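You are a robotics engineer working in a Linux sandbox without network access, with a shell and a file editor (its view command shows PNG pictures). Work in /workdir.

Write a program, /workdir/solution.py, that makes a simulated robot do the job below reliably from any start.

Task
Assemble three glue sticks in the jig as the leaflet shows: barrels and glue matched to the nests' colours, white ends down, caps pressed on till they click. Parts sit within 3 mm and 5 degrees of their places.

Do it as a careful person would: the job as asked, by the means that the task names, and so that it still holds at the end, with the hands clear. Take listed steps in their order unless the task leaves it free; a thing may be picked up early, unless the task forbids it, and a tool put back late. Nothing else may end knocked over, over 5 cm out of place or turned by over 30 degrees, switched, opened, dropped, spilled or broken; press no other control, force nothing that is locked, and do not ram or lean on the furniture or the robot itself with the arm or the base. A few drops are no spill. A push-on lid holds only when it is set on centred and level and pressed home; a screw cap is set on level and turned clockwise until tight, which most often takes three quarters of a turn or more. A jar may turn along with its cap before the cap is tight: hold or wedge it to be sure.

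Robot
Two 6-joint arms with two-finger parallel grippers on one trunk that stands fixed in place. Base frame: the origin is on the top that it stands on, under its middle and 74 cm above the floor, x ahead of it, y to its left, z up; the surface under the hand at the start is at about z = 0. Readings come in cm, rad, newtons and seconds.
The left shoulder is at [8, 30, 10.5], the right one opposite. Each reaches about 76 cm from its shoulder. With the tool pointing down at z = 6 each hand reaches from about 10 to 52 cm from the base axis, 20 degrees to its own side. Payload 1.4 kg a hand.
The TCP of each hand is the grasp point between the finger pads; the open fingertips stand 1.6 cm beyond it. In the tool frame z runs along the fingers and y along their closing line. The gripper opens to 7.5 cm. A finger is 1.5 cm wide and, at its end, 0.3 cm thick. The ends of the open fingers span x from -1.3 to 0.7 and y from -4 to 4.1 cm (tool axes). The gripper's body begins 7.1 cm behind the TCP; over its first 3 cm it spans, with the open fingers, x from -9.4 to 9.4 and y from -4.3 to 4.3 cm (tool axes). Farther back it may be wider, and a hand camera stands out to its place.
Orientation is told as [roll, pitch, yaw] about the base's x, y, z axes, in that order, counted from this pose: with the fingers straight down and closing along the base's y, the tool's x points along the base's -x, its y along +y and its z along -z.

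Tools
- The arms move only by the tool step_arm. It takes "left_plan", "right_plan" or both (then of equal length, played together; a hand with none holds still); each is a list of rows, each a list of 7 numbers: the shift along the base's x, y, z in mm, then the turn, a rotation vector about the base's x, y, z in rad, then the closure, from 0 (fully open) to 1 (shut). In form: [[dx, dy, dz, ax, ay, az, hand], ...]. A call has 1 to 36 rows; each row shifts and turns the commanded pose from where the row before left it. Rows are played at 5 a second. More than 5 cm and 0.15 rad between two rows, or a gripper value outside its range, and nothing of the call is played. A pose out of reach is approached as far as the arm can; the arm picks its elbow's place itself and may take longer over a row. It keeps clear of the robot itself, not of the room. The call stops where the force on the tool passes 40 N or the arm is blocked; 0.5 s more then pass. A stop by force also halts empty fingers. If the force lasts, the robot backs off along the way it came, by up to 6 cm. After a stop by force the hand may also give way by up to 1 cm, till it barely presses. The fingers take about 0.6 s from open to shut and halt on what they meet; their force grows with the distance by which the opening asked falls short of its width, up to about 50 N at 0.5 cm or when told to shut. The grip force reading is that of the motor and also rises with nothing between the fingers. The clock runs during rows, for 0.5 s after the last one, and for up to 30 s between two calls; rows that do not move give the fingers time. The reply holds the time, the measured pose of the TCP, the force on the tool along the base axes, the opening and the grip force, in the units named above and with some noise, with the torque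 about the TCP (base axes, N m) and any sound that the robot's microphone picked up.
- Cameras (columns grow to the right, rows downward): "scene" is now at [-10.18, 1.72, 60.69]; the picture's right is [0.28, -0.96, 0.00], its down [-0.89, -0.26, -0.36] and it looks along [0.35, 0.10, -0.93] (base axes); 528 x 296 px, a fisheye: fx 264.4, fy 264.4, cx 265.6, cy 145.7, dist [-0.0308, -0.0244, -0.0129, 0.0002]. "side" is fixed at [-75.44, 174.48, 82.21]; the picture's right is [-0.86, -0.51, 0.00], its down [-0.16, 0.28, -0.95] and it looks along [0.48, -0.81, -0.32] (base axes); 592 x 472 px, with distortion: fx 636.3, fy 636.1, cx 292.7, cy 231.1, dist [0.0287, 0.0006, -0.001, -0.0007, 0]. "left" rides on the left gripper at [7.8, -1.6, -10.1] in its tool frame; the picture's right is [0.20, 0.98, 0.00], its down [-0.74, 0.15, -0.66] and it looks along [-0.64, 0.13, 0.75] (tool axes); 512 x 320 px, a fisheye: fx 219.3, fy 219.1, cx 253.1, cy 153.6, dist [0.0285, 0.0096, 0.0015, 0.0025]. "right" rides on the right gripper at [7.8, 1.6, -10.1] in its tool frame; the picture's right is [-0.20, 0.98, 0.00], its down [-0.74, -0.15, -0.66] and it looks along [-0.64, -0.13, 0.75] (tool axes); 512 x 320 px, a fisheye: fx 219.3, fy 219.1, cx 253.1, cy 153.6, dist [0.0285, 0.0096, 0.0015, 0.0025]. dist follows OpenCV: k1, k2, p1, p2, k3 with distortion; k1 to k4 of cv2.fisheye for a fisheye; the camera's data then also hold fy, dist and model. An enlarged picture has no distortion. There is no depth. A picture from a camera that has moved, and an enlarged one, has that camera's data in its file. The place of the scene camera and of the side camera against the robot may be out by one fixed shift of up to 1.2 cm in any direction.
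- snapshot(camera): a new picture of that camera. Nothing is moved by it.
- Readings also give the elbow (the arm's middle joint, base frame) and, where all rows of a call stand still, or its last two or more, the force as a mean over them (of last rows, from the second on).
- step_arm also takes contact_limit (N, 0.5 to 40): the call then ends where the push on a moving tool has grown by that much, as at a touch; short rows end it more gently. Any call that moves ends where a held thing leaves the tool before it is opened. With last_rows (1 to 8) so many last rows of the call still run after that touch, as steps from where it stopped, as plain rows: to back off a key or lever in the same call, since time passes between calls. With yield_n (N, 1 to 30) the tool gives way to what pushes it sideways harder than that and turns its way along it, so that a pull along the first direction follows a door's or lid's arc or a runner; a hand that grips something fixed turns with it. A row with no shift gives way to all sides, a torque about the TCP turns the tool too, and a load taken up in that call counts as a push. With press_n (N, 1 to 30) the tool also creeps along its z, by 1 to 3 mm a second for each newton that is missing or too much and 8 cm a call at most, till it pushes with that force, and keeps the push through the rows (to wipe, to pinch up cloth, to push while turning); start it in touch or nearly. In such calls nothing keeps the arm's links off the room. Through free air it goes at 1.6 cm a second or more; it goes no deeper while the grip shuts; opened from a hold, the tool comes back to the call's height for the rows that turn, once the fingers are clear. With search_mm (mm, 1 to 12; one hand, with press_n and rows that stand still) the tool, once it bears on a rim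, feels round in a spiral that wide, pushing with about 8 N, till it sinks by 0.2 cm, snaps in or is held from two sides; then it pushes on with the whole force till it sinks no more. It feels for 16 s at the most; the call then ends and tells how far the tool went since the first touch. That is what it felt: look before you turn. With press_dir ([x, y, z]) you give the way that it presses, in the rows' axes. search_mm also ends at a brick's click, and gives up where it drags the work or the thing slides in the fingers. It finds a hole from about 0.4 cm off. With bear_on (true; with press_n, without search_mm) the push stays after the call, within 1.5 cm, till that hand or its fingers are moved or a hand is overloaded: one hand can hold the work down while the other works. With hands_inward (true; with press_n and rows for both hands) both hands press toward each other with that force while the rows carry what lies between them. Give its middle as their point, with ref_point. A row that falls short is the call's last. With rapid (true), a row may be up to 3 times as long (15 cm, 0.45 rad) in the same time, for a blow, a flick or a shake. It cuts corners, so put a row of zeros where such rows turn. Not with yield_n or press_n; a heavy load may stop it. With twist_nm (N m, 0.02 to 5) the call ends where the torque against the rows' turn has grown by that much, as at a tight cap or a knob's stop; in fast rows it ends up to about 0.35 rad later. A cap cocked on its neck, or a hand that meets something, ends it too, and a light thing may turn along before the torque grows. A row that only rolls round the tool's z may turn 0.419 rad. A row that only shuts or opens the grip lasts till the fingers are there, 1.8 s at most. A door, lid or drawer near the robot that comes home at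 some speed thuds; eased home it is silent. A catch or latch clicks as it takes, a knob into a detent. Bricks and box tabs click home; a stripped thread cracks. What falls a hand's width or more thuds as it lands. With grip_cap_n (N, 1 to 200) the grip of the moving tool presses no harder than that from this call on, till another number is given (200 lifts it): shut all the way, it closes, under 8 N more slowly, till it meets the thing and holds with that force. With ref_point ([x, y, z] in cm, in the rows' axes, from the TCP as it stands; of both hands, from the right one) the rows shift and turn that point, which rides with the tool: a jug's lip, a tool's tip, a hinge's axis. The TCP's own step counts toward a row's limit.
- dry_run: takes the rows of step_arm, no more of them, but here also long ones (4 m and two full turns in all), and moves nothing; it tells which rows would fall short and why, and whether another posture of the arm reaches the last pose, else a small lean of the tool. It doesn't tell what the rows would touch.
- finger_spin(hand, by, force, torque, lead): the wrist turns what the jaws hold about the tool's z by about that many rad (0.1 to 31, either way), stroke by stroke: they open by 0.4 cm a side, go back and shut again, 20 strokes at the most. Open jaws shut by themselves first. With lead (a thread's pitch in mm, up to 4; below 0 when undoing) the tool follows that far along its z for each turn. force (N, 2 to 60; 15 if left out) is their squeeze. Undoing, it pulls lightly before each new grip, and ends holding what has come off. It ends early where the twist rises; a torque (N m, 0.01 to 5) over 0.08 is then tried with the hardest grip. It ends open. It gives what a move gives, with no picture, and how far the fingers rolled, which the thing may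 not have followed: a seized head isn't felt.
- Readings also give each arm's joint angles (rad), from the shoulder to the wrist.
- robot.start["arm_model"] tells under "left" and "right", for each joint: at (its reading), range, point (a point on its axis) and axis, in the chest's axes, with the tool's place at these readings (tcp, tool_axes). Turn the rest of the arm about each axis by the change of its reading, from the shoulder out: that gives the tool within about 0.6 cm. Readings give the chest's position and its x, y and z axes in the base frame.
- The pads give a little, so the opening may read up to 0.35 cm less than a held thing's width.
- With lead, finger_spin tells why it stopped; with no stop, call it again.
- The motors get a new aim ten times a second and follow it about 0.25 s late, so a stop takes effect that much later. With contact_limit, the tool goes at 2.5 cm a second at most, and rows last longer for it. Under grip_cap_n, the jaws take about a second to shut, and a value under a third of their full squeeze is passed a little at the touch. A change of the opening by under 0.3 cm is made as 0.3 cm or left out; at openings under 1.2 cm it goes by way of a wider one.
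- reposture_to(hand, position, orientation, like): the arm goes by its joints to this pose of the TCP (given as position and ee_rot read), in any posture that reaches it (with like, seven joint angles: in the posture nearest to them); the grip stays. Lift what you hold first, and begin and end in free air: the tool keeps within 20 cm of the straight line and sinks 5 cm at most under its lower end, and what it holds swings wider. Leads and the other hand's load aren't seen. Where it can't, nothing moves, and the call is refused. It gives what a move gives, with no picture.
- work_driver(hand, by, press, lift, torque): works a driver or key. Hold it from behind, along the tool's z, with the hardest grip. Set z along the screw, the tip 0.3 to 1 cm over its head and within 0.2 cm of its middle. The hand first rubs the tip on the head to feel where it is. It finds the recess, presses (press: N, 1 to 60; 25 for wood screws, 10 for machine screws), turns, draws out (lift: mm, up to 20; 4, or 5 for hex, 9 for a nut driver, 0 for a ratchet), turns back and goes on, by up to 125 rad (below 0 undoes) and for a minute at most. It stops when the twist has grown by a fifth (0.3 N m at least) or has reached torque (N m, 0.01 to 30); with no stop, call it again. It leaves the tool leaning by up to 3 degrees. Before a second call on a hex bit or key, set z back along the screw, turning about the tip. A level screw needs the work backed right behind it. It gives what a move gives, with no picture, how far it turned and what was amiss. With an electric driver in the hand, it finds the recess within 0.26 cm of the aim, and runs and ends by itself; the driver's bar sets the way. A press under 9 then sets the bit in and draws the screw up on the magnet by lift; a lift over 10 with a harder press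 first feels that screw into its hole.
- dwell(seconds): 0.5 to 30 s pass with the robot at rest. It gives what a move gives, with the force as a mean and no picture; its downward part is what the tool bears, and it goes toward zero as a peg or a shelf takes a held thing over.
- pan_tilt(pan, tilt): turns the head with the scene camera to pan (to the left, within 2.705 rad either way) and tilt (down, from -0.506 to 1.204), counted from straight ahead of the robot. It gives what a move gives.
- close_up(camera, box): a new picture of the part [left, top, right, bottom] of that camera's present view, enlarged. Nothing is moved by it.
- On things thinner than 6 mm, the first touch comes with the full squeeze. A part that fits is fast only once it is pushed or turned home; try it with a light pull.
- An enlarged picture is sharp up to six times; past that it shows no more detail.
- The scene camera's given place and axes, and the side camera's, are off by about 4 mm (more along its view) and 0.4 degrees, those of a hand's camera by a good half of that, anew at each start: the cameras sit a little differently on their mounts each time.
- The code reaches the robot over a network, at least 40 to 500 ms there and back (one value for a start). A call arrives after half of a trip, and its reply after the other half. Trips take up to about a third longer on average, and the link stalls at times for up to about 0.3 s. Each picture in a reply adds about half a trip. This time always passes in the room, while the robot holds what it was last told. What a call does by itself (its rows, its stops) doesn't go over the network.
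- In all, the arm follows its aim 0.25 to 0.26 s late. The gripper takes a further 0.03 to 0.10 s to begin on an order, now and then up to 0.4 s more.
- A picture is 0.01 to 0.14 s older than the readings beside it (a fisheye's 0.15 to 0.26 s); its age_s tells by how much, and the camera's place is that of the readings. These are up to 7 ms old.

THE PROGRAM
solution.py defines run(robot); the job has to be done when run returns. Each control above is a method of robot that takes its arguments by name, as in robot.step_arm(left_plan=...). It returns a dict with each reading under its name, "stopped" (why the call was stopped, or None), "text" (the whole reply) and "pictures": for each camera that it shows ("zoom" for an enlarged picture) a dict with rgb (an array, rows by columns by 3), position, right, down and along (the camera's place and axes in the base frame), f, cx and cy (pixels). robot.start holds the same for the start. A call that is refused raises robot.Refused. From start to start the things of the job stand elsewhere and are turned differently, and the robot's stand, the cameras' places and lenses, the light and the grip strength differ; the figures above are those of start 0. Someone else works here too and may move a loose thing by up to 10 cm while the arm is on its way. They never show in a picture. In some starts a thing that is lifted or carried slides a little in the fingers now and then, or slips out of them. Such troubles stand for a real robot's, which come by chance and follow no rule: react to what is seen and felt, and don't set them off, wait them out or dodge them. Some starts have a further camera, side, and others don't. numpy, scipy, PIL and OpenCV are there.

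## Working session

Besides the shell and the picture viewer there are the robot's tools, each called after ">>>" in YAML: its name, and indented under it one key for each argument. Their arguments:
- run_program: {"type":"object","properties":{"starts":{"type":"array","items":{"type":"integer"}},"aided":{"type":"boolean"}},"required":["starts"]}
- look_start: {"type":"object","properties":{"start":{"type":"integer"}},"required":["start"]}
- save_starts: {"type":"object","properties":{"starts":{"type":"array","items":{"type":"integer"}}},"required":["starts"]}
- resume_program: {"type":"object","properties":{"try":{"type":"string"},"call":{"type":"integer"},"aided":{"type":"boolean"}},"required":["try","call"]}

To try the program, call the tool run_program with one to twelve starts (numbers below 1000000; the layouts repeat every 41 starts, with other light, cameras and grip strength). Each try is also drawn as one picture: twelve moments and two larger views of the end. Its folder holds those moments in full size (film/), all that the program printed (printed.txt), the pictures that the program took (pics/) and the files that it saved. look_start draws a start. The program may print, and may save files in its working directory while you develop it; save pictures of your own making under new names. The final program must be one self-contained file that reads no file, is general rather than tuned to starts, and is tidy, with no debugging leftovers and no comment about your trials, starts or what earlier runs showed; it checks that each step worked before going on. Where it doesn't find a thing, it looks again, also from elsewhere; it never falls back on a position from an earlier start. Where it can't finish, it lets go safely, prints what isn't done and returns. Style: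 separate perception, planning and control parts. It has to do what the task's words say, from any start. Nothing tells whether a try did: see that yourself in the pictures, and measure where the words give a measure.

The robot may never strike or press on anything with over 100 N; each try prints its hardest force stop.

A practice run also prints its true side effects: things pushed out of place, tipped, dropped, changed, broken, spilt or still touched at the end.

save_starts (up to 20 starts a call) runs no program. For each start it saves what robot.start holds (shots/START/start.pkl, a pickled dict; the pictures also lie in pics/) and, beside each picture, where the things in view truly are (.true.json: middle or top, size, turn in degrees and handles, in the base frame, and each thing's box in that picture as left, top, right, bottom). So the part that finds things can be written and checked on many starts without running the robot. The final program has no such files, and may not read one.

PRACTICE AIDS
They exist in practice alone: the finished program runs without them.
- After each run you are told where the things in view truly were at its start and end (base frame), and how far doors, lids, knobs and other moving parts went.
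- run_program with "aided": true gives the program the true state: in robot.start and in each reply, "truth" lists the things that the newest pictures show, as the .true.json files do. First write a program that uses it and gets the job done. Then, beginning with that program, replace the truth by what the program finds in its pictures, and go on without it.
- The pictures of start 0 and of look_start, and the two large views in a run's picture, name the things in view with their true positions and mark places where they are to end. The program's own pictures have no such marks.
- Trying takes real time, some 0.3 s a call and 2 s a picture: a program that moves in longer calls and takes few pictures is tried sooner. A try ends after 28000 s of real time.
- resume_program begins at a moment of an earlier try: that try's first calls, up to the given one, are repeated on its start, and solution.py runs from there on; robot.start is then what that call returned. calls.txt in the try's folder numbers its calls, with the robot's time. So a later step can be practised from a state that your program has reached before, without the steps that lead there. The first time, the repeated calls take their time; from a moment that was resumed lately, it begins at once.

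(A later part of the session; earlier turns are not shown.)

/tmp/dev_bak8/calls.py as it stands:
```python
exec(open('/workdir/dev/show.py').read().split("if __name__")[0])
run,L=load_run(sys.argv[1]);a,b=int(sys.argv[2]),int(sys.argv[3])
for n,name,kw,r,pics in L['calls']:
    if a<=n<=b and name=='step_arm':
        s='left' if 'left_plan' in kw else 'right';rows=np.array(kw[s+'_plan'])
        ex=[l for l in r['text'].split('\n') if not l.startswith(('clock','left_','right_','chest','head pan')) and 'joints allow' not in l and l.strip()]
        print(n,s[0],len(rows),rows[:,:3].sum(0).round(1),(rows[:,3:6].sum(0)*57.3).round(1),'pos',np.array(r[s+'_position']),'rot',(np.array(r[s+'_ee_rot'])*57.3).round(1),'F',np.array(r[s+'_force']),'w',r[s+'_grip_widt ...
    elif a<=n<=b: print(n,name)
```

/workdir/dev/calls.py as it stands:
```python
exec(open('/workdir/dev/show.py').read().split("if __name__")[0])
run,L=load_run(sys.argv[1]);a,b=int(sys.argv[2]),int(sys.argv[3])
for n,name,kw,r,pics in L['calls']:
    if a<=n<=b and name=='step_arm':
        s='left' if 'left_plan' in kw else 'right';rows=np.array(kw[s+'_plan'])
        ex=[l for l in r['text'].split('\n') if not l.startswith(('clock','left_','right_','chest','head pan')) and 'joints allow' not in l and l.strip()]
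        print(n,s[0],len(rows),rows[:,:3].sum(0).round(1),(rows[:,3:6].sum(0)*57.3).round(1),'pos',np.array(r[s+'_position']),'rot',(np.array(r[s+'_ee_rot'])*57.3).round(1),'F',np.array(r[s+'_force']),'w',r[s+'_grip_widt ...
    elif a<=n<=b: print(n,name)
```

```bash
cd /workdir; cat dev/p4_ctrl.py; cat dev/p9_dev.py; cat dev/t_hand.py; cat dev/multi.py
```

```text
# ======================================================================================
# Control
# ======================================================================================

class Setback(Exception):
    """A step did not work; the bench has to be looked at anew."""


class Impasse(Setback):
    """There is no way to take a step as things lie."""


class Camera:
    """Takes whole pictures and close-ups; `correct` turns a camera pose as read into the true one."""

    def __init__(self, robot, name, correct):
        self.robot, self.name, self.correct = robot, name, correct
        picture = robot.start["pictures"][name]
        self.lens, self.gains = Lens(picture), white_gains(picture["rgb"])

    def whole(self):
        return self._view(self.robot.snapshot(camera=self.name)["pictures"][self.name])

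    def close_up(self, pose, points, margin):
        """An enlarged view of some points and what lies within `margin` of them, for the camera at `pose`."""
        local = carry(inverse(pose), points)
        pixels = self.lens.project(np.vstack([local + margin * way for way in (EX, -EX, EY, -EY)]))
        pixels = np.clip(pixels, 0, self.lens.size - 1)
        side = np.clip(np.ptp(pixels, axis=0).max(), 86, self.lens.size.min() - 1)
        corner = np.clip((pixels.min(0) + pixels.max(0) - side) / 2, 0, self.lens.size - 1 - side)
        box = [int(value) for value in (*corner, *(corner + side))]
        return self._view(self.robot.close_up(camera=self.name, box=box)["pictures"]["zoom"])

    def _view(self, picture):
        return View(picture, self.correct(camera_pose(picture)), self.gains)


class Head:
    """The scene camera; its error of place is found from the jig."""
    TILT = 0.95

    def __init__(self, robot):
        self.robot, self.pan, self.error = robot, None, np.eye(4)
        self.camera = Camera(robot, "scene", lambda as_read: self.error @ as_read)

    def face(self, pan):
        if pan != self.pan:
            self.robot.pan_tilt(pan=pan, tilt=self.TILT)
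            self.pan = pan


class Arm:
    """Moves one arm in true poses, as its calibration gives them."""
    ROW_SHIFT, ROW_TURN, MAX_ROWS = 3.6, 0.13, 36
    BLOCKED = 1.5                 # a hand that trails its aim by more than this is touching something
    TUCKED = (-0.3, 1.85, 1.2)    # shoulder, elbow and wrist
    REARED = (-0.62, 1.55, 0.4)
    AHEAD = (0.0, 1.3, 1.2)

    def __init__(self, robot, side):
        self.robot, self.side, self.reading, self.closure, self.snaps = robot, side, robot.start, 0.0, 0
        self.chain, self.aim = Chain(robot.start, side), self.as_read
        self.calibration, self.random = Calibration(self.chain), np.random.default_rng(0)
        self.body = Body(self.calibration, inverse(self.as_read) @ camera_pose(robot.start["pictures"][side]))
        self.camera = Camera(robot, side, lambda as_read: self.calibration.camera(self.joints, as_read))

    def read(self, name):
        return np.array(self.reading[f"{self.side}_{name}"], float)

    @property
    def joints(self):
        return self.read("joint angles")[self.chain.used]

    @property
    def width(self):
        return float(self.read("grip_width"))

    @property
    def as_read(self):
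        rotation = Rotation.from_euler("xyz", self.read("ee_rot")).as_matrix()
        return make_pose(self.read("position"), rotation @ FINGERS_DOWN)

    @property
    def pose(self):
        return self.calibration.correction(self.joints) @ self.as_read

    @property
    def camera_as_read(self):
        return self.as_read @ self.body.camera_in_tool

    def look(self, points, margin):
        return self.camera.close_up(self.camera.correct(self.camera_as_read), points, margin)

    def fingers(self):
        return self.body.fingers(self.pose, self.width + 0.1)

    def solids(self):
        return [self.body.pedestal, self.body.mount, *self.body.solids(self.joints, self.width)]

    def posture(self, pitches):
        """Joints with the arm in the plane straight ahead of its base."""
        swung = signed_angle(self.chain.axes[0], self.chain.wrist - self.chain.points[0], EX)
        return np.array([self.chain.home[0] + swung, *pitches, np.pi / 2, 0.0])

    def play(self, twists, rest=0, **options):
        """Plays rows of shifts and turns, then `rest` still rows; tells whether nothing stopped them."""
        aims = [self.aim]
        for twist in [*twists, *np.zeros((rest, 6))]:
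            aims.append(motion(twist, origin(aims[-1])) @ aims[-1])
        aims = self.chain.within_reach(np.array(aims[1:]))
        for chunk in np.array_split(aims, -(-len(aims) // self.MAX_ROWS)):
            steps = twist_between(np.array([self.aim, *chunk[:-1]]), chunk)
            rows = np.c_[10 * steps[:, :3], steps[:, 3:], np.full(len(steps), self.closure)].round(6)
            self.reading = self.robot.step_arm(**{f"{self.side}_plan": rows.tolist()}, **options)
            self.snaps += any(sound in str(self.reading.get("heard")) for sound in ("snap", "click"))
            fell_short = self.reading["stopped"] or "out of reach" in self.reading["text"]
            self.aim = self.as_read if fell_short else chunk[-1]
            if self.reading["stopped"]:
                return False
        return True

    def glide(self, twist, stride=1.5, **options):
        count = int(max(norm(twist[:3]) / stride, norm(twist[3:]) / 0.07)) + 1
        return self.play([twist / count] * count, **options)

    def follow(self, waypoints):
        """Moves through joint waypoints, easing in and out."""
        corners = np.vstack([self.joints, waypoints])
        dense = np.vstack([np.linspace(a, b, 60) for a, b in zip(corners, corners[1:])])
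        poses = self.chain.tool(dense)
        steps = twist_between(poses[:-1], poses[1:])
        effort = np.max([norm(steps[:, :3]) / self.ROW_SHIFT, norm(steps[:, 3:]) / self.ROW_TURN,
                         np.abs(np.diff(dense, axis=0)).max(1) / self.ROW_TURN], 0)
        progress = np.r_[0, np.cumsum(effort)]
        pace = np.r_[0.3, 0.65, np.ones(max(int(progress[-1]) - 1, 1)), 0.65, 0.3]
        marks = np.r_[0, np.cumsum(pace)] * progress[-1] / pace.sum()
        poses = self.chain.tool(np.transpose([np.interp(marks, progress, column) for column in dense.T]))
        if not self.play(twist_between(poses[:-1], poses[1:])):
            raise Setback(f"the {self.side} arm was stopped on its way: {self.reading['stopped']}")
        self.aim = self.as_read

    def bend_elbow(self):
        """Brings the elbow back to its usual side, which rows of hand poses cannot do."""
        like = self.read("joint angles")
        like[self.chain.used] = self.chain.bent(self.joints, 0.5)
        self.reading = self.robot.reposture_to(
            hand=self.side, position=origin(self.chain.tool(like[self.chain.used])).tolist(),
            orientation=self.read("ee_rot").tolist(), like=like.tolist())
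        self.aim = self.as_read

    def travel(self, goal, obstacles, load=()):
        """Moves to a posture on a way that keeps clear of the obstacles."""
        if self.joints[2] < self.chain.straight + 0.05:
            self.bend_elbow()
        for wanted, headroom in ((2.5, 4.0), (2.5, 0.0), (1.0, 0.0), (0.5, 0.0)):
            path = plan_path(self.body, self.joints, goal, obstacles, self.width, load, wanted, headroom, self.random)
            if path is not None:
                return self.follow(path)
        raise Setback(f"the {self.side} arm finds no free way")

    def miss(self, target):
        """The twist, in read poses, that is left to a true pose."""
        correction = self.calibration.correction(self.calibration.joints_for(target))
        return twist_between(self.as_read, inverse(correction) @ target)

    def move(self, target, stride=1.5, **options):
        """Moves in a straight line; tells whether nothing stopped it."""
        return self.glide(self.miss(target), stride, **options)

    @property
    def held_up(self):
        """How far the hand stays above its aim."""
        return self.as_read[2, 3] - self.aim[2, 3]

    def lean(self, joints, point, forces):
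        """Aims past a posture so that the hand exerts these forces, one a row, at a point."""
        aims = self.chain.tool(np.array([joints + self.calibration.lead_for(joints, point, force) for force in forces]))
        return self.glide(twist_between(self.aim, aims[0])) and (
            len(aims) == 1 or self.play(twist_between(aims[:-1], aims[1:])))

    def relax(self):
        """Brings the aim back to where the hand is, for as long as that eases a push."""
        before = np.inf
        while True:
            lag = twist_between(self.aim, self.as_read)
            strain = max(norm(lag[:3]) / 0.35, norm(lag[3:]) / 0.02)
            if not 1 < strain < 0.6 * before:
                return
            self.glide(lag, 1.0)
            before = strain

    def settle(self, target, point, tolerance, tries=8):
        """Works against the joints' friction until a point of the hand's frame is where the target has it."""
        for _ in range(tries):
            off = (carry(target, [point]) - carry(self.pose, [point]))[0]
            askew = norm(self.miss(target)[3:]) > 0.02
            if norm(off * [1, 1, 0.3]) < tolerance and not askew:
                return
            if not self.move(target if askew else make_pose(off) @ self.pose):
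                raise Setback(f"the {self.side} hand was stopped: {self.reading['stopped']}")
            if norm(origin(self.aim) - origin(self.as_read)) > self.BLOCKED:
                return self.relax()

    def open(self, width):
        self.closure = 1 - width / FULL_OPENING
        self.play([], rest=2)

    def shut(self, force):
        self.closure = 1.0
        self.play([], rest=5, grip_cap_n=force)




# ---------------- development wrapper (not part of the final program) ----------------
import pickle as _pk, builtins as _bi, traceback as _tb, sys as _sys
np.set_printoptions(precision=2,suppress=True,linewidth=220)
_out=open('out.txt','w');_LOG=dict(calls=[],fits=[]);_STATE=dict(n=0,t=0.0,truth=None,pic=None)
def dbg(*a): _bi.print(f"[{_STATE['n']:4d} {_STATE['t']:5.0f}]",*a,file=_out,flush=True)
def print(*a): dbg('PRINT',*a);_bi.print(f"[{_STATE['n']}]",*a)
_STD=('clock','left_','right_','chest','head pan')
class _Rec:
    def __init__(s,robot): s._r=robot;s.start=robot.start;s.Refused=robot.Refused
    def __getattr__(s,name):
        f=getattr(s._r,name)
        def call(**kw):
            drop=name=='step_arm' and _STATE.pop('drop',None)
            if drop:
                key=[k for k in kw if k.endswith('_plan')][0];rows=kw[key];k=int(len(rows)*_RNG.uniform(0.15,0.95))
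                kw[key]=[row[:6]+[0.25 if i>=k else row[6]] for i,row in enumerate(rows[:k+3])];dbg('DROP',drop,'at row',k,'of',len(rows))
            r=f(**kw)
            if drop: r=dict(r,stopped='dropped on purpose')
            _STATE['n']+=1;_STATE['t']=r.get('clock',_STATE['t'])
            if r.get('truth'): _STATE['truth']=r['truth']
            pics={k:{a:b for a,b in v.items() if a!='rgb'} for k,v in r.get('pictures',{}).items()}
            if pics: _STATE['k']=_STATE.get('k',-1)+1;_STATE['pic']=(_STATE['n'],_STATE['k'],list(pics.values())[0])
            _LOG['calls'].append((_STATE['n'],name,kw,{k:v for k,v in r.items() if k not in('pictures','arm_model')},pics))
            ex=[l for l in r['text'].split('\n') if not l.startswith(_STD) and 'joints allow' not in l and l.strip()]
            if ex and not pics: dbg('   >>',name,' | '.join(ex)[:400])
            return r
        return call
_View_init=View.__init__
def _vi(s,picture,pose,gains): _View_init(s,picture,pose,gains);s.pic=_STATE['pic'];s.gains=gains;s.truth=_STATE['truth']
View.__init__=_vi
_RM_init=RoundModel.__init__
def _ri(s,kind,colour): _RM_init(s,kind,colour);s.key=(kind,colour)
RoundModel.__init__=_ri
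def _true_part(truth,kind,colour,near):
    c=[t for t in truth or [] if t['name'].endswith(kind.split()[-1]) and (colour is None or t['name'].startswith(colour))]
    return min(c,key=lambda t:norm(np.array(t['centre'])-near)) if c else None
_locate=locate
def locate(view,model,guess,blinds=(),thorough=True):
    S=_locate(view,model,guess,blinds,thorough);key=getattr(model,'key',None) or ('jig',model.colours);who=_sys._getframe(1).f_code.co_name
    _LOG['fits'].append(dict(who=who,pic=view.pic,pose=view.pose,gains=view.gains,key=key,guess=(guess.pose,guess.pivot,guess.spread),
        blinds=[(b.normals.astype('f4'),b.offsets.astype('f4')) for b in blinds_near(view,model,guess,blinds)],result=vars(S),truth=view.truth,t=_STATE['t']))
    tw=twist_between(guess.pose,S.pose);extra=''
    if key[0]=='jig' and who=='find_jig': _STATE['J']=S.pose
    if key[0]!='jig':
        c=origin(S.pose)+model.shape.length/2*axis_of(S.pose);t=_true_part(view.truth,*key,c)
        extra=f' centre {c} tilt {np.degrees(angle_between(axis_of(S.pose),UP)):.1f}'
        if t: extra+=f" true {t['centre']} {t['tilt']}"
    if who!='examine' or S.merit>0.95: dbg(f"  {'ok ' if S.sure else 'NO '}{who} {key[0]} {key[1] if key[0]!='jig' else ''} like {S.likeness:.2f} sup {S.support:.2f} n {S.count} d {tw[:3]} {np.degrees(norm(tw[3:])):.1f}deg{extra}")
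    return S
def _trace(cls,name,show=lambda s,a,r:''):
    f=getattr(cls,name)
    def g(s,*a,**k):
        try: r=f(s,*a,**k)
        except Setback as e: dbg(f'{name} raised',e);raise
        dbg(name,show(s,a,r));return r
    setattr(cls,name,g)
_trace(Lookout,'find_jig',lambda s,a,r:(r,s.bench and origin(s.bench.jig),s.bench and round(s.bench.jig[1,0],4),s.bench and s.bench.jig_model.colours,s.head.camera.gains,origin(s.head.error)))
_trace(Lookout,'survey',lambda s,a,r:(f'leaflet {None if s.bench.leaflet is None else np.r_[origin(s.bench.leaflet)[:2],np.degrees(s.bench.leaflet[1,0])]} spots {len(s.staging)} '+'; '.join(f'{p} {p.centre.round(1)}' for p in s.bench.loose)))
_trace(Hand,'calibrate',lambda s,a,r:(np.degrees(s.arm.calibration.values[:6]),s.arm.camera.gains))
_trace(Hand,'take',lambda s,a,r:f'{s.arm.side} {a[0]} cost {a[1].cost:.1f} w {s.arm.width} gamma {np.degrees(angle_between(-axis_of(s.in_tool),UP)):.0f} in_tool {origin(s.in_tool)}')
_trace(Hand,'line_up',lambda s,a,r:f'off {origin(s.held().pose)-s.mouth(a[0])} tilt {np.degrees(angle_between(axis_of(s.held().pose),UP)):.1f} shift {s.shift} in_tool {origin(s.in_tool)}')
_trace(Hand,'lower',lambda s,a,r:f'{s.part.kind} {"set down" if a[0][2]<1.5 else "insert"} short {r:.2f} off {origin(s.held().pose)-a[0]} F {s.arm.read("force")}')
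_trace(Hand,'rock',lambda s,a,r:f'foot {origin(s.held().pose)}')
_trace(Hand,'press',lambda s,a,r:f'{r} foot {origin(s.held().pose)-s.shift} Fmax {max(c[3][s.arm.side+"_force"][2] for c in _LOG["calls"][-18:] if c[1]=="step_arm")} F {s.arm.read("force")}')
_trace(Hand,'set_down',lambda s,a,r:f'{origin(a[0])} {axis_of(a[0])}')
_trace(Bench,'place',lambda s,a,r:f'{a[0]} {a[1]}')
_trace(Job,'check_seat',lambda s,a,r:f'{a[0]} {a[1]}')
_trace(Job,'choose_transfer',lambda s,a,r:f'{r[0]} {r[0].centre} {r[1].side} cost {r[1].cost:.1f} stage {None if r[1].stage is None else (origin(r[1].stage),axis_of(r[1].stage),r[1].tip)}')
_trace(Job,'inspect',lambda s,a,r:f'{a[0].centre} axis {axis_of(a[0].pose)}')
_ceo=cap_end_is_open
def cap_end_is_open(view,face,blinds):
    r=_ceo(view,face,blinds)
    if r is not False: dbg('    end open?',r,origin(face),f'cos {abs(unit(view.eye-origin(face))@axis_of(face)):.2f}')
    return r
_settle=Arm.settle
def _st(s,target,point,*a,**k):
    n=_STATE['n'];_settle(s,target,point,*a,**k);dbg('    settle',_STATE['n']-n,'calls, off mm',10*(carry(s.pose,[point])-carry(target,[point]))[0],f'{np.degrees(norm(s.miss(target)[3:])):.1f}deg')
Arm.settle=_st
_travel=Hand.travel
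def _tv(s,joints):
    if s.part and DROPS.get(s.part.kind) and _sys._getframe(2).f_code.co_name=='put_in':
        mark=(s.part.kind,len(s.bench.placed))
        if mark not in _STATE: _STATE[mark]=1;DROPS[s.part.kind]-=1;_STATE['drop']=str(s.part);_STATE['blind']=1
    try: _travel(s,joints)
    finally: _STATE.pop('drop',None)
Hand.travel=_tv
_trace(Hand,'search',lambda s,a,r:s.arm.side+' '+'; '.join(f'{p} {p.centre.round(1)}' for p in s.bench.loose))
_fm=Survey.find_missing
def _fmx(s,wary=False):
    r=False
    if not (DROPS.get('blind') and _STATE.get('blind') and s.camera.name=='scene'): r=_fm(s,wary)
    if not s.bench.missing(): _STATE['blind']=0
    if r: dbg('passed over',s.bench.missing())
    return r
Survey.find_missing=_fmx
_run=run
def run(robot):
    global _RNG;_RNG=np.random.default_rng(int(abs(sum(robot.start['left_position']))*1e4))
    _LOG['start']={k:v for k,v in robot.start.items() if k!='pictures'};_LOG['start']['pictures']={k:{a:(b if a!='rgb' else np.zeros(np.shape(b)[:2]+(0,))) for a,b in v.items()} for k,v in robot.start['pictures'].items()}
    try: _run(_Rec(robot))
    except Exception:
        dbg(_tb.format_exc());_bi.print(_tb.format_exc()[-900:])
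    finally: _pk.dump(_LOG,open('log.pkl','wb'))
# python3 dev/t_hand.py RUN:n:kind:colour ...   replays a survey of any camera at snapshot n
exec(open('/workdir/dev/show.py').read().split("if __name__")[0]);exec(load_parts('p4_ctrl','p5_task'))
class R: pass
def rebuild_job(g,n):
    run='/workdir/runs/'+g;L=pickle.load(open(run+'/log.pkl','rb'));r=R();r.start=L['start'];C={c[0]:c for c in L['calls']}
    for p in r.start['pictures'].values(): p['rgb']=np.full(p['rgb'].shape[:2]+(3,),128,'u1')
    job=Job(r);fj=[f for f in L['fits'] if f['who']=='find_jig'][-1];sp=fj['result']['pose'];jig=level_frame(origin(sp),sp[:3,0]);job.head.error=make_pose(origin(jig)-origin(sp))
    b=job.lookout.bench=Bench(jig,JigModel(fj['key'][1]),[a.chain.points[0] for a in job.arms.values()])
    for f in L['fits']:
        c=C[f['pic'][0]];cam=c[2].get('camera');S=Sighting(**f['result'])
        (job.arms[cam].camera if cam in job.arms else job.head.camera).gains=f['gains']
        if f['who']=='calibrate' and S.sure and S.support>0.7:
            a=job.arms[cam];a.reading=[x for x in L['calls'] if x[0]<=c[0] and a.side+'_joint angles' in x[3]][-1][3]
            a.calibration.add(a.joints,a.camera_as_read,jig@inverse(S.pose)@f['pose'],S.covariance)
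    for a in job.arms.values(): a.reading=[x for x in L['calls'] if x[0]<=n and a.side+'_joint angles' in x[3]][-1][3]
    left,right=job.arms.values();job.hands={'left':Hand(left,right,b),'right':Hand(right,left,b)}
    for l in open(run+'/out.txt'):
        m=re.match(r'\[ *(\d+) +\d+\] (place (\w+) (\w+)|survey leaflet \[(.*?)\])',l)
        if m and int(m.group(1))<=n:
            if m.group(3): b.place(m.group(3),m.group(4))
            else: x,y,yaw=map(float,m.group(5).split());b.leaflet=level_poses(np.array([x,y,np.radians(yaw)]))
    return job,L,run
import re
class Cam:
    def __init__(s,cam,pics,files,k):
        s.name=cam.name;s.gains=cam.gains;rd=lambda k:cv2.imread(files[k])[:,:,::-1].copy();mk=lambda k:cam._view(dict(list(pics[k][4].values())[0],rgb=rd(k)))
        s.raw=rd(k);s.v=mk(k);s.z=[]
        for j in range(k+1,len(pics)):
            if pics[j][1]!='close_up' or pics[j][0]!=pics[j-1][0]+1 or pics[j][2]['camera']!=cam.name: break
            s.z.append(mk(j))
    def whole(s): return s.v
    def close_up(s,pose,pts,m):
        p=np.array(pts[0]);z=[v for v in s.z if v.lens.covers(v.project(p),90)]
        if z: return min(z,key=lambda v:norm(v.project(p)-264))
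        v=s.v;loc=carry(inverse(v.pose),[p])[0];f=264/(m/norm(loc));R=swing(UP,loc);g=np.stack(np.meshgrid(np.arange(528),np.arange(528)),-1)
        px=v.lens.project(np.concatenate([(g-264)/f,np.ones((528,528,1))],-1)@R.T);im=cv2.remap(s.raw,px.astype('f4'),None,cv2.INTER_CUBIC);print('   (synthetic zoom)')
        return View(dict(rgb=im,f=f,cx=264,cy=264),v.pose@make_pose(rotation=R),s.gains)
_loc=locate;ims=[]
def locate(v,m,g,b=(),thorough=True):
    S=_loc(v,m,g,b,thorough);c=origin(S.pose)+m.shape.length/2*axis_of(S.pose)
    if os.environ.get('V'): print(f'   fit {c} axis {axis_of(S.pose)} like {S.likeness:.2f} sup {S.support:.2f} n {S.count}')
    if S.sure or os.environ.get('ALL'): ims.append(overlay(v,[(m,S.pose,(0,0,255))],b,330,f'{S.merit:.2f}'))
    return S
def survey_of(g,n):
    job,L,run=rebuild_job(g,n);pics=[c for c in L['calls'] if c[4]];k=max(k for k,c in enumerate(pics) if c[0]<=n and c[1]=='snapshot');c=pics[k];name=c[2]['camera']
    cam=Cam(job.arms[name].camera if name in job.arms else job.head.camera,pics,pic_files(run),k)
    return job,Survey(cam,job.bench,robot_solids(*job.arms.values())),c
if __name__=='__main__':
  for a in sys.argv[1:]:
    g,n,kind,colour=a.split(':');job,sv,c=survey_of(g,int(n));T=[t for t in c[3].get('truth',[]) if t['name'].endswith(kind) and t['name'].startswith(colour)]
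    print(a,[(t['centre'],t['tilt'],t.get('yaw')) for t in T])
    for t in T[:1]: print('  hidden by',[i for i,s in enumerate(sv.blinds()) if s.hides(sv.whole.eye,np.array([t['centre']]),0.08)[0]],'eye',sv.whole.eye)
    print('  rough',[p.centre for p in likely_parts(sv.whole,kind,colour or None,job.bench.spots(.8,sv.whole.eye),sv.blinds(),5)])
    cc=sv.find(kind,colour or None);m,p=cc.merit,cc.part;print('  ->',round(m,2),p and (p.centre,axis_of(p.pose)))
  if ims: sheet(ims[:12],4)
# python3 dev/multi.py size cols run:n[:who][,n] ...   (R=1 refits)
exec(open('/workdir/dev/show.py').read().split("if __name__")[0])
size,cols=int(sys.argv[1]),int(sys.argv[2]);ims=[]
for a in sys.argv[3:]:
    g,ns,*who=a.split(':');run,L=load_run(g+'*' if '_' not in g else g)
    ex=[r for r in glob.glob('/workdir/runs/'+g)]
    if ex: run=ex[0];L=pickle.load(open(run+'/log.pkl','rb'))
    for n in map(int,ns.split(',')):
        fs=[f for f in L['fits'] if f['pic'][0]==n and (not who or f['who'].startswith(who[0]))]
        if not fs:
            ks=[c[0] for c in L['calls'] if c[4]];k=min(range(len(ks)),key=lambda k:abs(ks[k]-n));im=cv2.imread(pic_files(run)[k]);s=size/max(im.shape[:2]);im=cv2.resize(im,None,fx=s,fy=s,interpolation=cv2.INTER_AREA);o=np.zeros((size,size,3),'u1');o[:im.shape[0],:im.shape[1]]=im[:size,:size];cv2.putText(o,str(ks[k]),(3,13),0,0.45,(0,0,255));ims.append(o);continue
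        f=max(fs,key=lambda f:Sighting(**f['result']).merit) if fs[0]['who']=='find' else fs[0]
        v,m,gg,bl=rebuild(run,f);S=locate(v,m,gg,bl) if os.environ.get('R') else Sighting(**f['result'])
        ims.append(overlay(v,[(m,S.pose,(0,0,255) if S.sure else (255,0,255))],bl,size,f"{g[4:]} {n} {f['who']}\nl{S.likeness:.2f} s{S.support:.2f} n{S.count}"))
sheet(ims,min(cols,len(ims)))
```

```bash
cd /workdir; python3 dev/calls.py 030_start165 1 90 | cut -c1-150 | grep -v step_arm | head -70; cat dev/pics.py; sed -n 1,60p dev/show.py | cut -c1-200
```

```text
1 l 19 [-67.2   3.5 424.4] [   0.3 -104.6    0.1] pos [33.21 29.95 52.61] rot [-179.6  -76.4  179.4] F [-0.4 -0.1  1.1] w 7.49 
2 r 22 [159.3 236.1 400.3] [   0.6 -104.3    1.2] pos [ 33.28 -29.94  52.76] rot [ 179.8  -76.6 -179.8] F [-0.2 -0.9  3.4] w 7.49 
3 pan_tilt
4 snapshot
5 close_up
6 snapshot
7 close_up
8 close_up
9 close_up
10 close_up
11 close_up
12 close_up
13 close_up
14 close_up
15 pan_tilt
16 l 11 [  76.9    0.4 -252.5] [ 0.2 66.9  0.1] pos [40.86 30.03 27.66] rot [  0.2 -37.1  -0.2] F [ 0.1  0.  -0.4] w 7.49 
17 r 11 [  75.8   -0.5 -253.7] [-0.1 66.6 -0.1] pos [ 40.75 -30.08  27.66] rot [ -0.1 -37.6   0.2] F [3.1 0.7 4.6] w 7.49 
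18 snapshot
19 close_up
20 close_up
21 close_up
22 close_up
23 close_up
24 close_up
25 pan_tilt
26 snapshot
27 close_up
28 close_up
29 close_up
30 close_up
31 close_up
32 close_up
33 close_up
34 close_up
35 pan_tilt
36 l 11 [-77.8  -0.4 252.9] [ -0.1 -66.8  -0.1] pos [33.03 30.   52.82] rot [-179.4  -76.6  179.3] F [-0.2  1.3  1.1] w 7.49 
37 r 11 [-76.4   0.9 252. ] [  0.1 -66.1  -0. ] pos [ 33.25 -30.    52.46] rot [-179.8  -77.3  179.7] F [-0.1  0.3 -0.7] w 7.49 
38 snapshot
39 close_up
40 close_up
41 close_up
42 close_up
43 close_up
44 close_up
45 l 21 [-179.7 -419.2 -357.8] [ 43.8  62.2 -71.7] pos [ 15.08 -11.92  17.37] rot [ -0.1 -21.2 -68.9] F [-0.3 -0.5  1.1] w 7.49 
46 close_up
47 l 6 [40.1 39.3 -3.6] [-9.  -5.3 17.2] pos [18.8  -8.08 16.6 ] rot [  0.5 -30.4 -52.3] F [ 0.5  2.8 -2. ] w 7.49 
48 close_up
49 l 5 [  3.  -39.3   4.2] [ -1.2  -0.2 -16.7] pos [ 19.29 -11.69  17.2 ] rot [  0.3 -31.9 -68. ] F [-0.9  2.3 -0.4] w 7.49 
50 close_up
51 l 20 [137.9 417.  356.7] [-37.6 -55.   68.9] pos [33.19 29.71 52.75] rot [ 179.2  -76.5 -179.8] F [0.4 2.6 3.5] w 7.49 
52 r 15 [-142.4  100.1 -354.5] [-14.4  79.5  24.1] pos [ 18.82 -19.77  17.46] rot [  0.5 -20.9  16.7] F [1.1 0.7 1.6] w 7.49 
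53 close_up
54 r 12 [ 41.4 -42.3  -4.4] [-3.4 -1.7 34.3] pos [ 23.06 -24.05  17.  ] rot [ -0.6 -20.2  52. ] F [-0.9 -1.4 -2.6] w 7.49 
55 close_up
56 r 15 [100.5 -59.3 359.1] [ 33.2 -80.1 -40.2] pos [ 33.32 -30.01  52.36] rot [-179.4  -77.5  179.5] F [-0.6 -0.1 -1.4] w 7.49 
57 snapshot
58 close_up
59 close_up
60 close_up
61 pan_tilt
62 l 11 [  77.     2.6 -254.3] [ 0.2 66.9  0.6] pos [40.82 30.   27.5 ] rot [  0.4 -37.6  -0.6] F [-2.5 -0.3 -3.6] w 7.49 
63 r 11 [  75.7    0.2 -250.3] [ 0.  65.8 -0.1] pos [ 40.57 -30.13  27.89] rot [  0.3 -38.2  -0.4] F [ 2.3 -0.1  3.8] w 7.49 
64 snapshot
65 close_up
66 close_up
67 close_up
68 pan_tilt
69 snapshot
70 close_up
# python3 dev/pics.py RUN a b width cols [camera filter]: the pictures of calls a..b
exec(open('/workdir/dev/show.py').read().split("if __name__")[0])
ims=[];w,cols=int(sys.argv[1]),int(sys.argv[2])
for spec in sys.argv[3:]:
    g,a,b,*flt=spec.split(':');run,L=load_run(g);P=pic_files(run);cs=[c for c in L['calls'] if c[4]]
    for k,c in enumerate(cs):
        if int(a)<=c[0]<=int(b) and (not flt or (c[1]+c[2].get('camera','')).startswith(tuple(flt))):
            im=cv2.imread(P[k]);h=int(w*0.625);s=min(w/im.shape[1],h/im.shape[0]);im=cv2.resize(im,None,fx=s,fy=s,interpolation=cv2.INTER_AREA)
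            o=np.zeros((h,w,3),'u1');o[:im.shape[0],:im.shape[1]]=im[:h,:w];cv2.putText(o,f'{g[4:]} {c[0]}',(3,13),0,0.45,(0,0,255));ims.append(o)
sheet(ims,min(cols,len(ims)));print(len(ims))
# python3 dev/show.py RUNGLOB [filter-expr] [size] [cols] [refit]
exec(open('/workdir/dev/devlib.py').read());exec(load_parts('p1_base','p2_see','p2b_survey','p3_plan'))
np.set_printoptions(precision=2,suppress=True,linewidth=200)
_S=Sighting
def Sighting(*a,**k):
    if k: k.pop('surprise',0);k.setdefault('sigmas',np.zeros(1))
    return _S(*a,**k)
def load_run(g):
    run=sorted(glob.glob('/workdir/runs/'+g+'*'))[-1];return run,pickle.load(open(run+'/log.pkl','rb'))
def pic_files(run):
    num=lambda p:int(os.path.basename(p).split('_')[0])
    return sorted([p for p in glob.glob(run+'/pics/*.png') if num(p)>0],key=num)
def rebuild(run,f):
    n,k,meta=f['pic'];pic=dict(meta,rgb=cv2.imread(pic_files(run)[k])[:,:,::-1].copy())
    v=View(pic,f['pose'],f['gains']);m=JigModel(f['key'][1]) if f['key'][0]=='jig' else RoundModel(*f['key'])
    g=Guess(f['guess'][0],[],[],f['guess'][1]);g.spread=f['guess'][2];bl=[]
    for nn,oo in f['blinds']:
        b=Solid.__new__(Solid);b.normals,b.offsets=nn,oo;bl.append(b)
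    return v,m,g,bl
if __name__=='__main__':
    run,L=load_run(sys.argv[1]);flt=sys.argv[2] if len(sys.argv)>2 else 'True';size=int(sys.argv[3]) if len(sys.argv)>3 else 320;cols=int(sys.argv[4]) if len(sys.argv)>4 else 1600//size
    ims=[]
    for f in L['fits']:
        S=Sighting(**f['result']);n=f['pic'][0];who=f['who'];kind,colour=f['key'];sure=S.sure
        if not eval(flt): continue
        v,m,g,bl=rebuild(run,f)
        if len(sys.argv)>5: S=locate(v,m,g,bl)
        ims.append(overlay(v,[(m,S.pose,(0,0,255) if S.sure else (255,0,255))],bl,size,f"{n} {who} {kind}\nl{S.likeness:.2f} s{S.support:.2f} n{S.count}"))
    print(len(ims));sheet(ims[:30],min(cols,len(ims)))
```

```bash
cd /workdir; python3 dev/pics.py 528 3 030_start165:4:4 030_start165:18:18 030_start165:26:26 030_start165:9:14
```

```text
9
```

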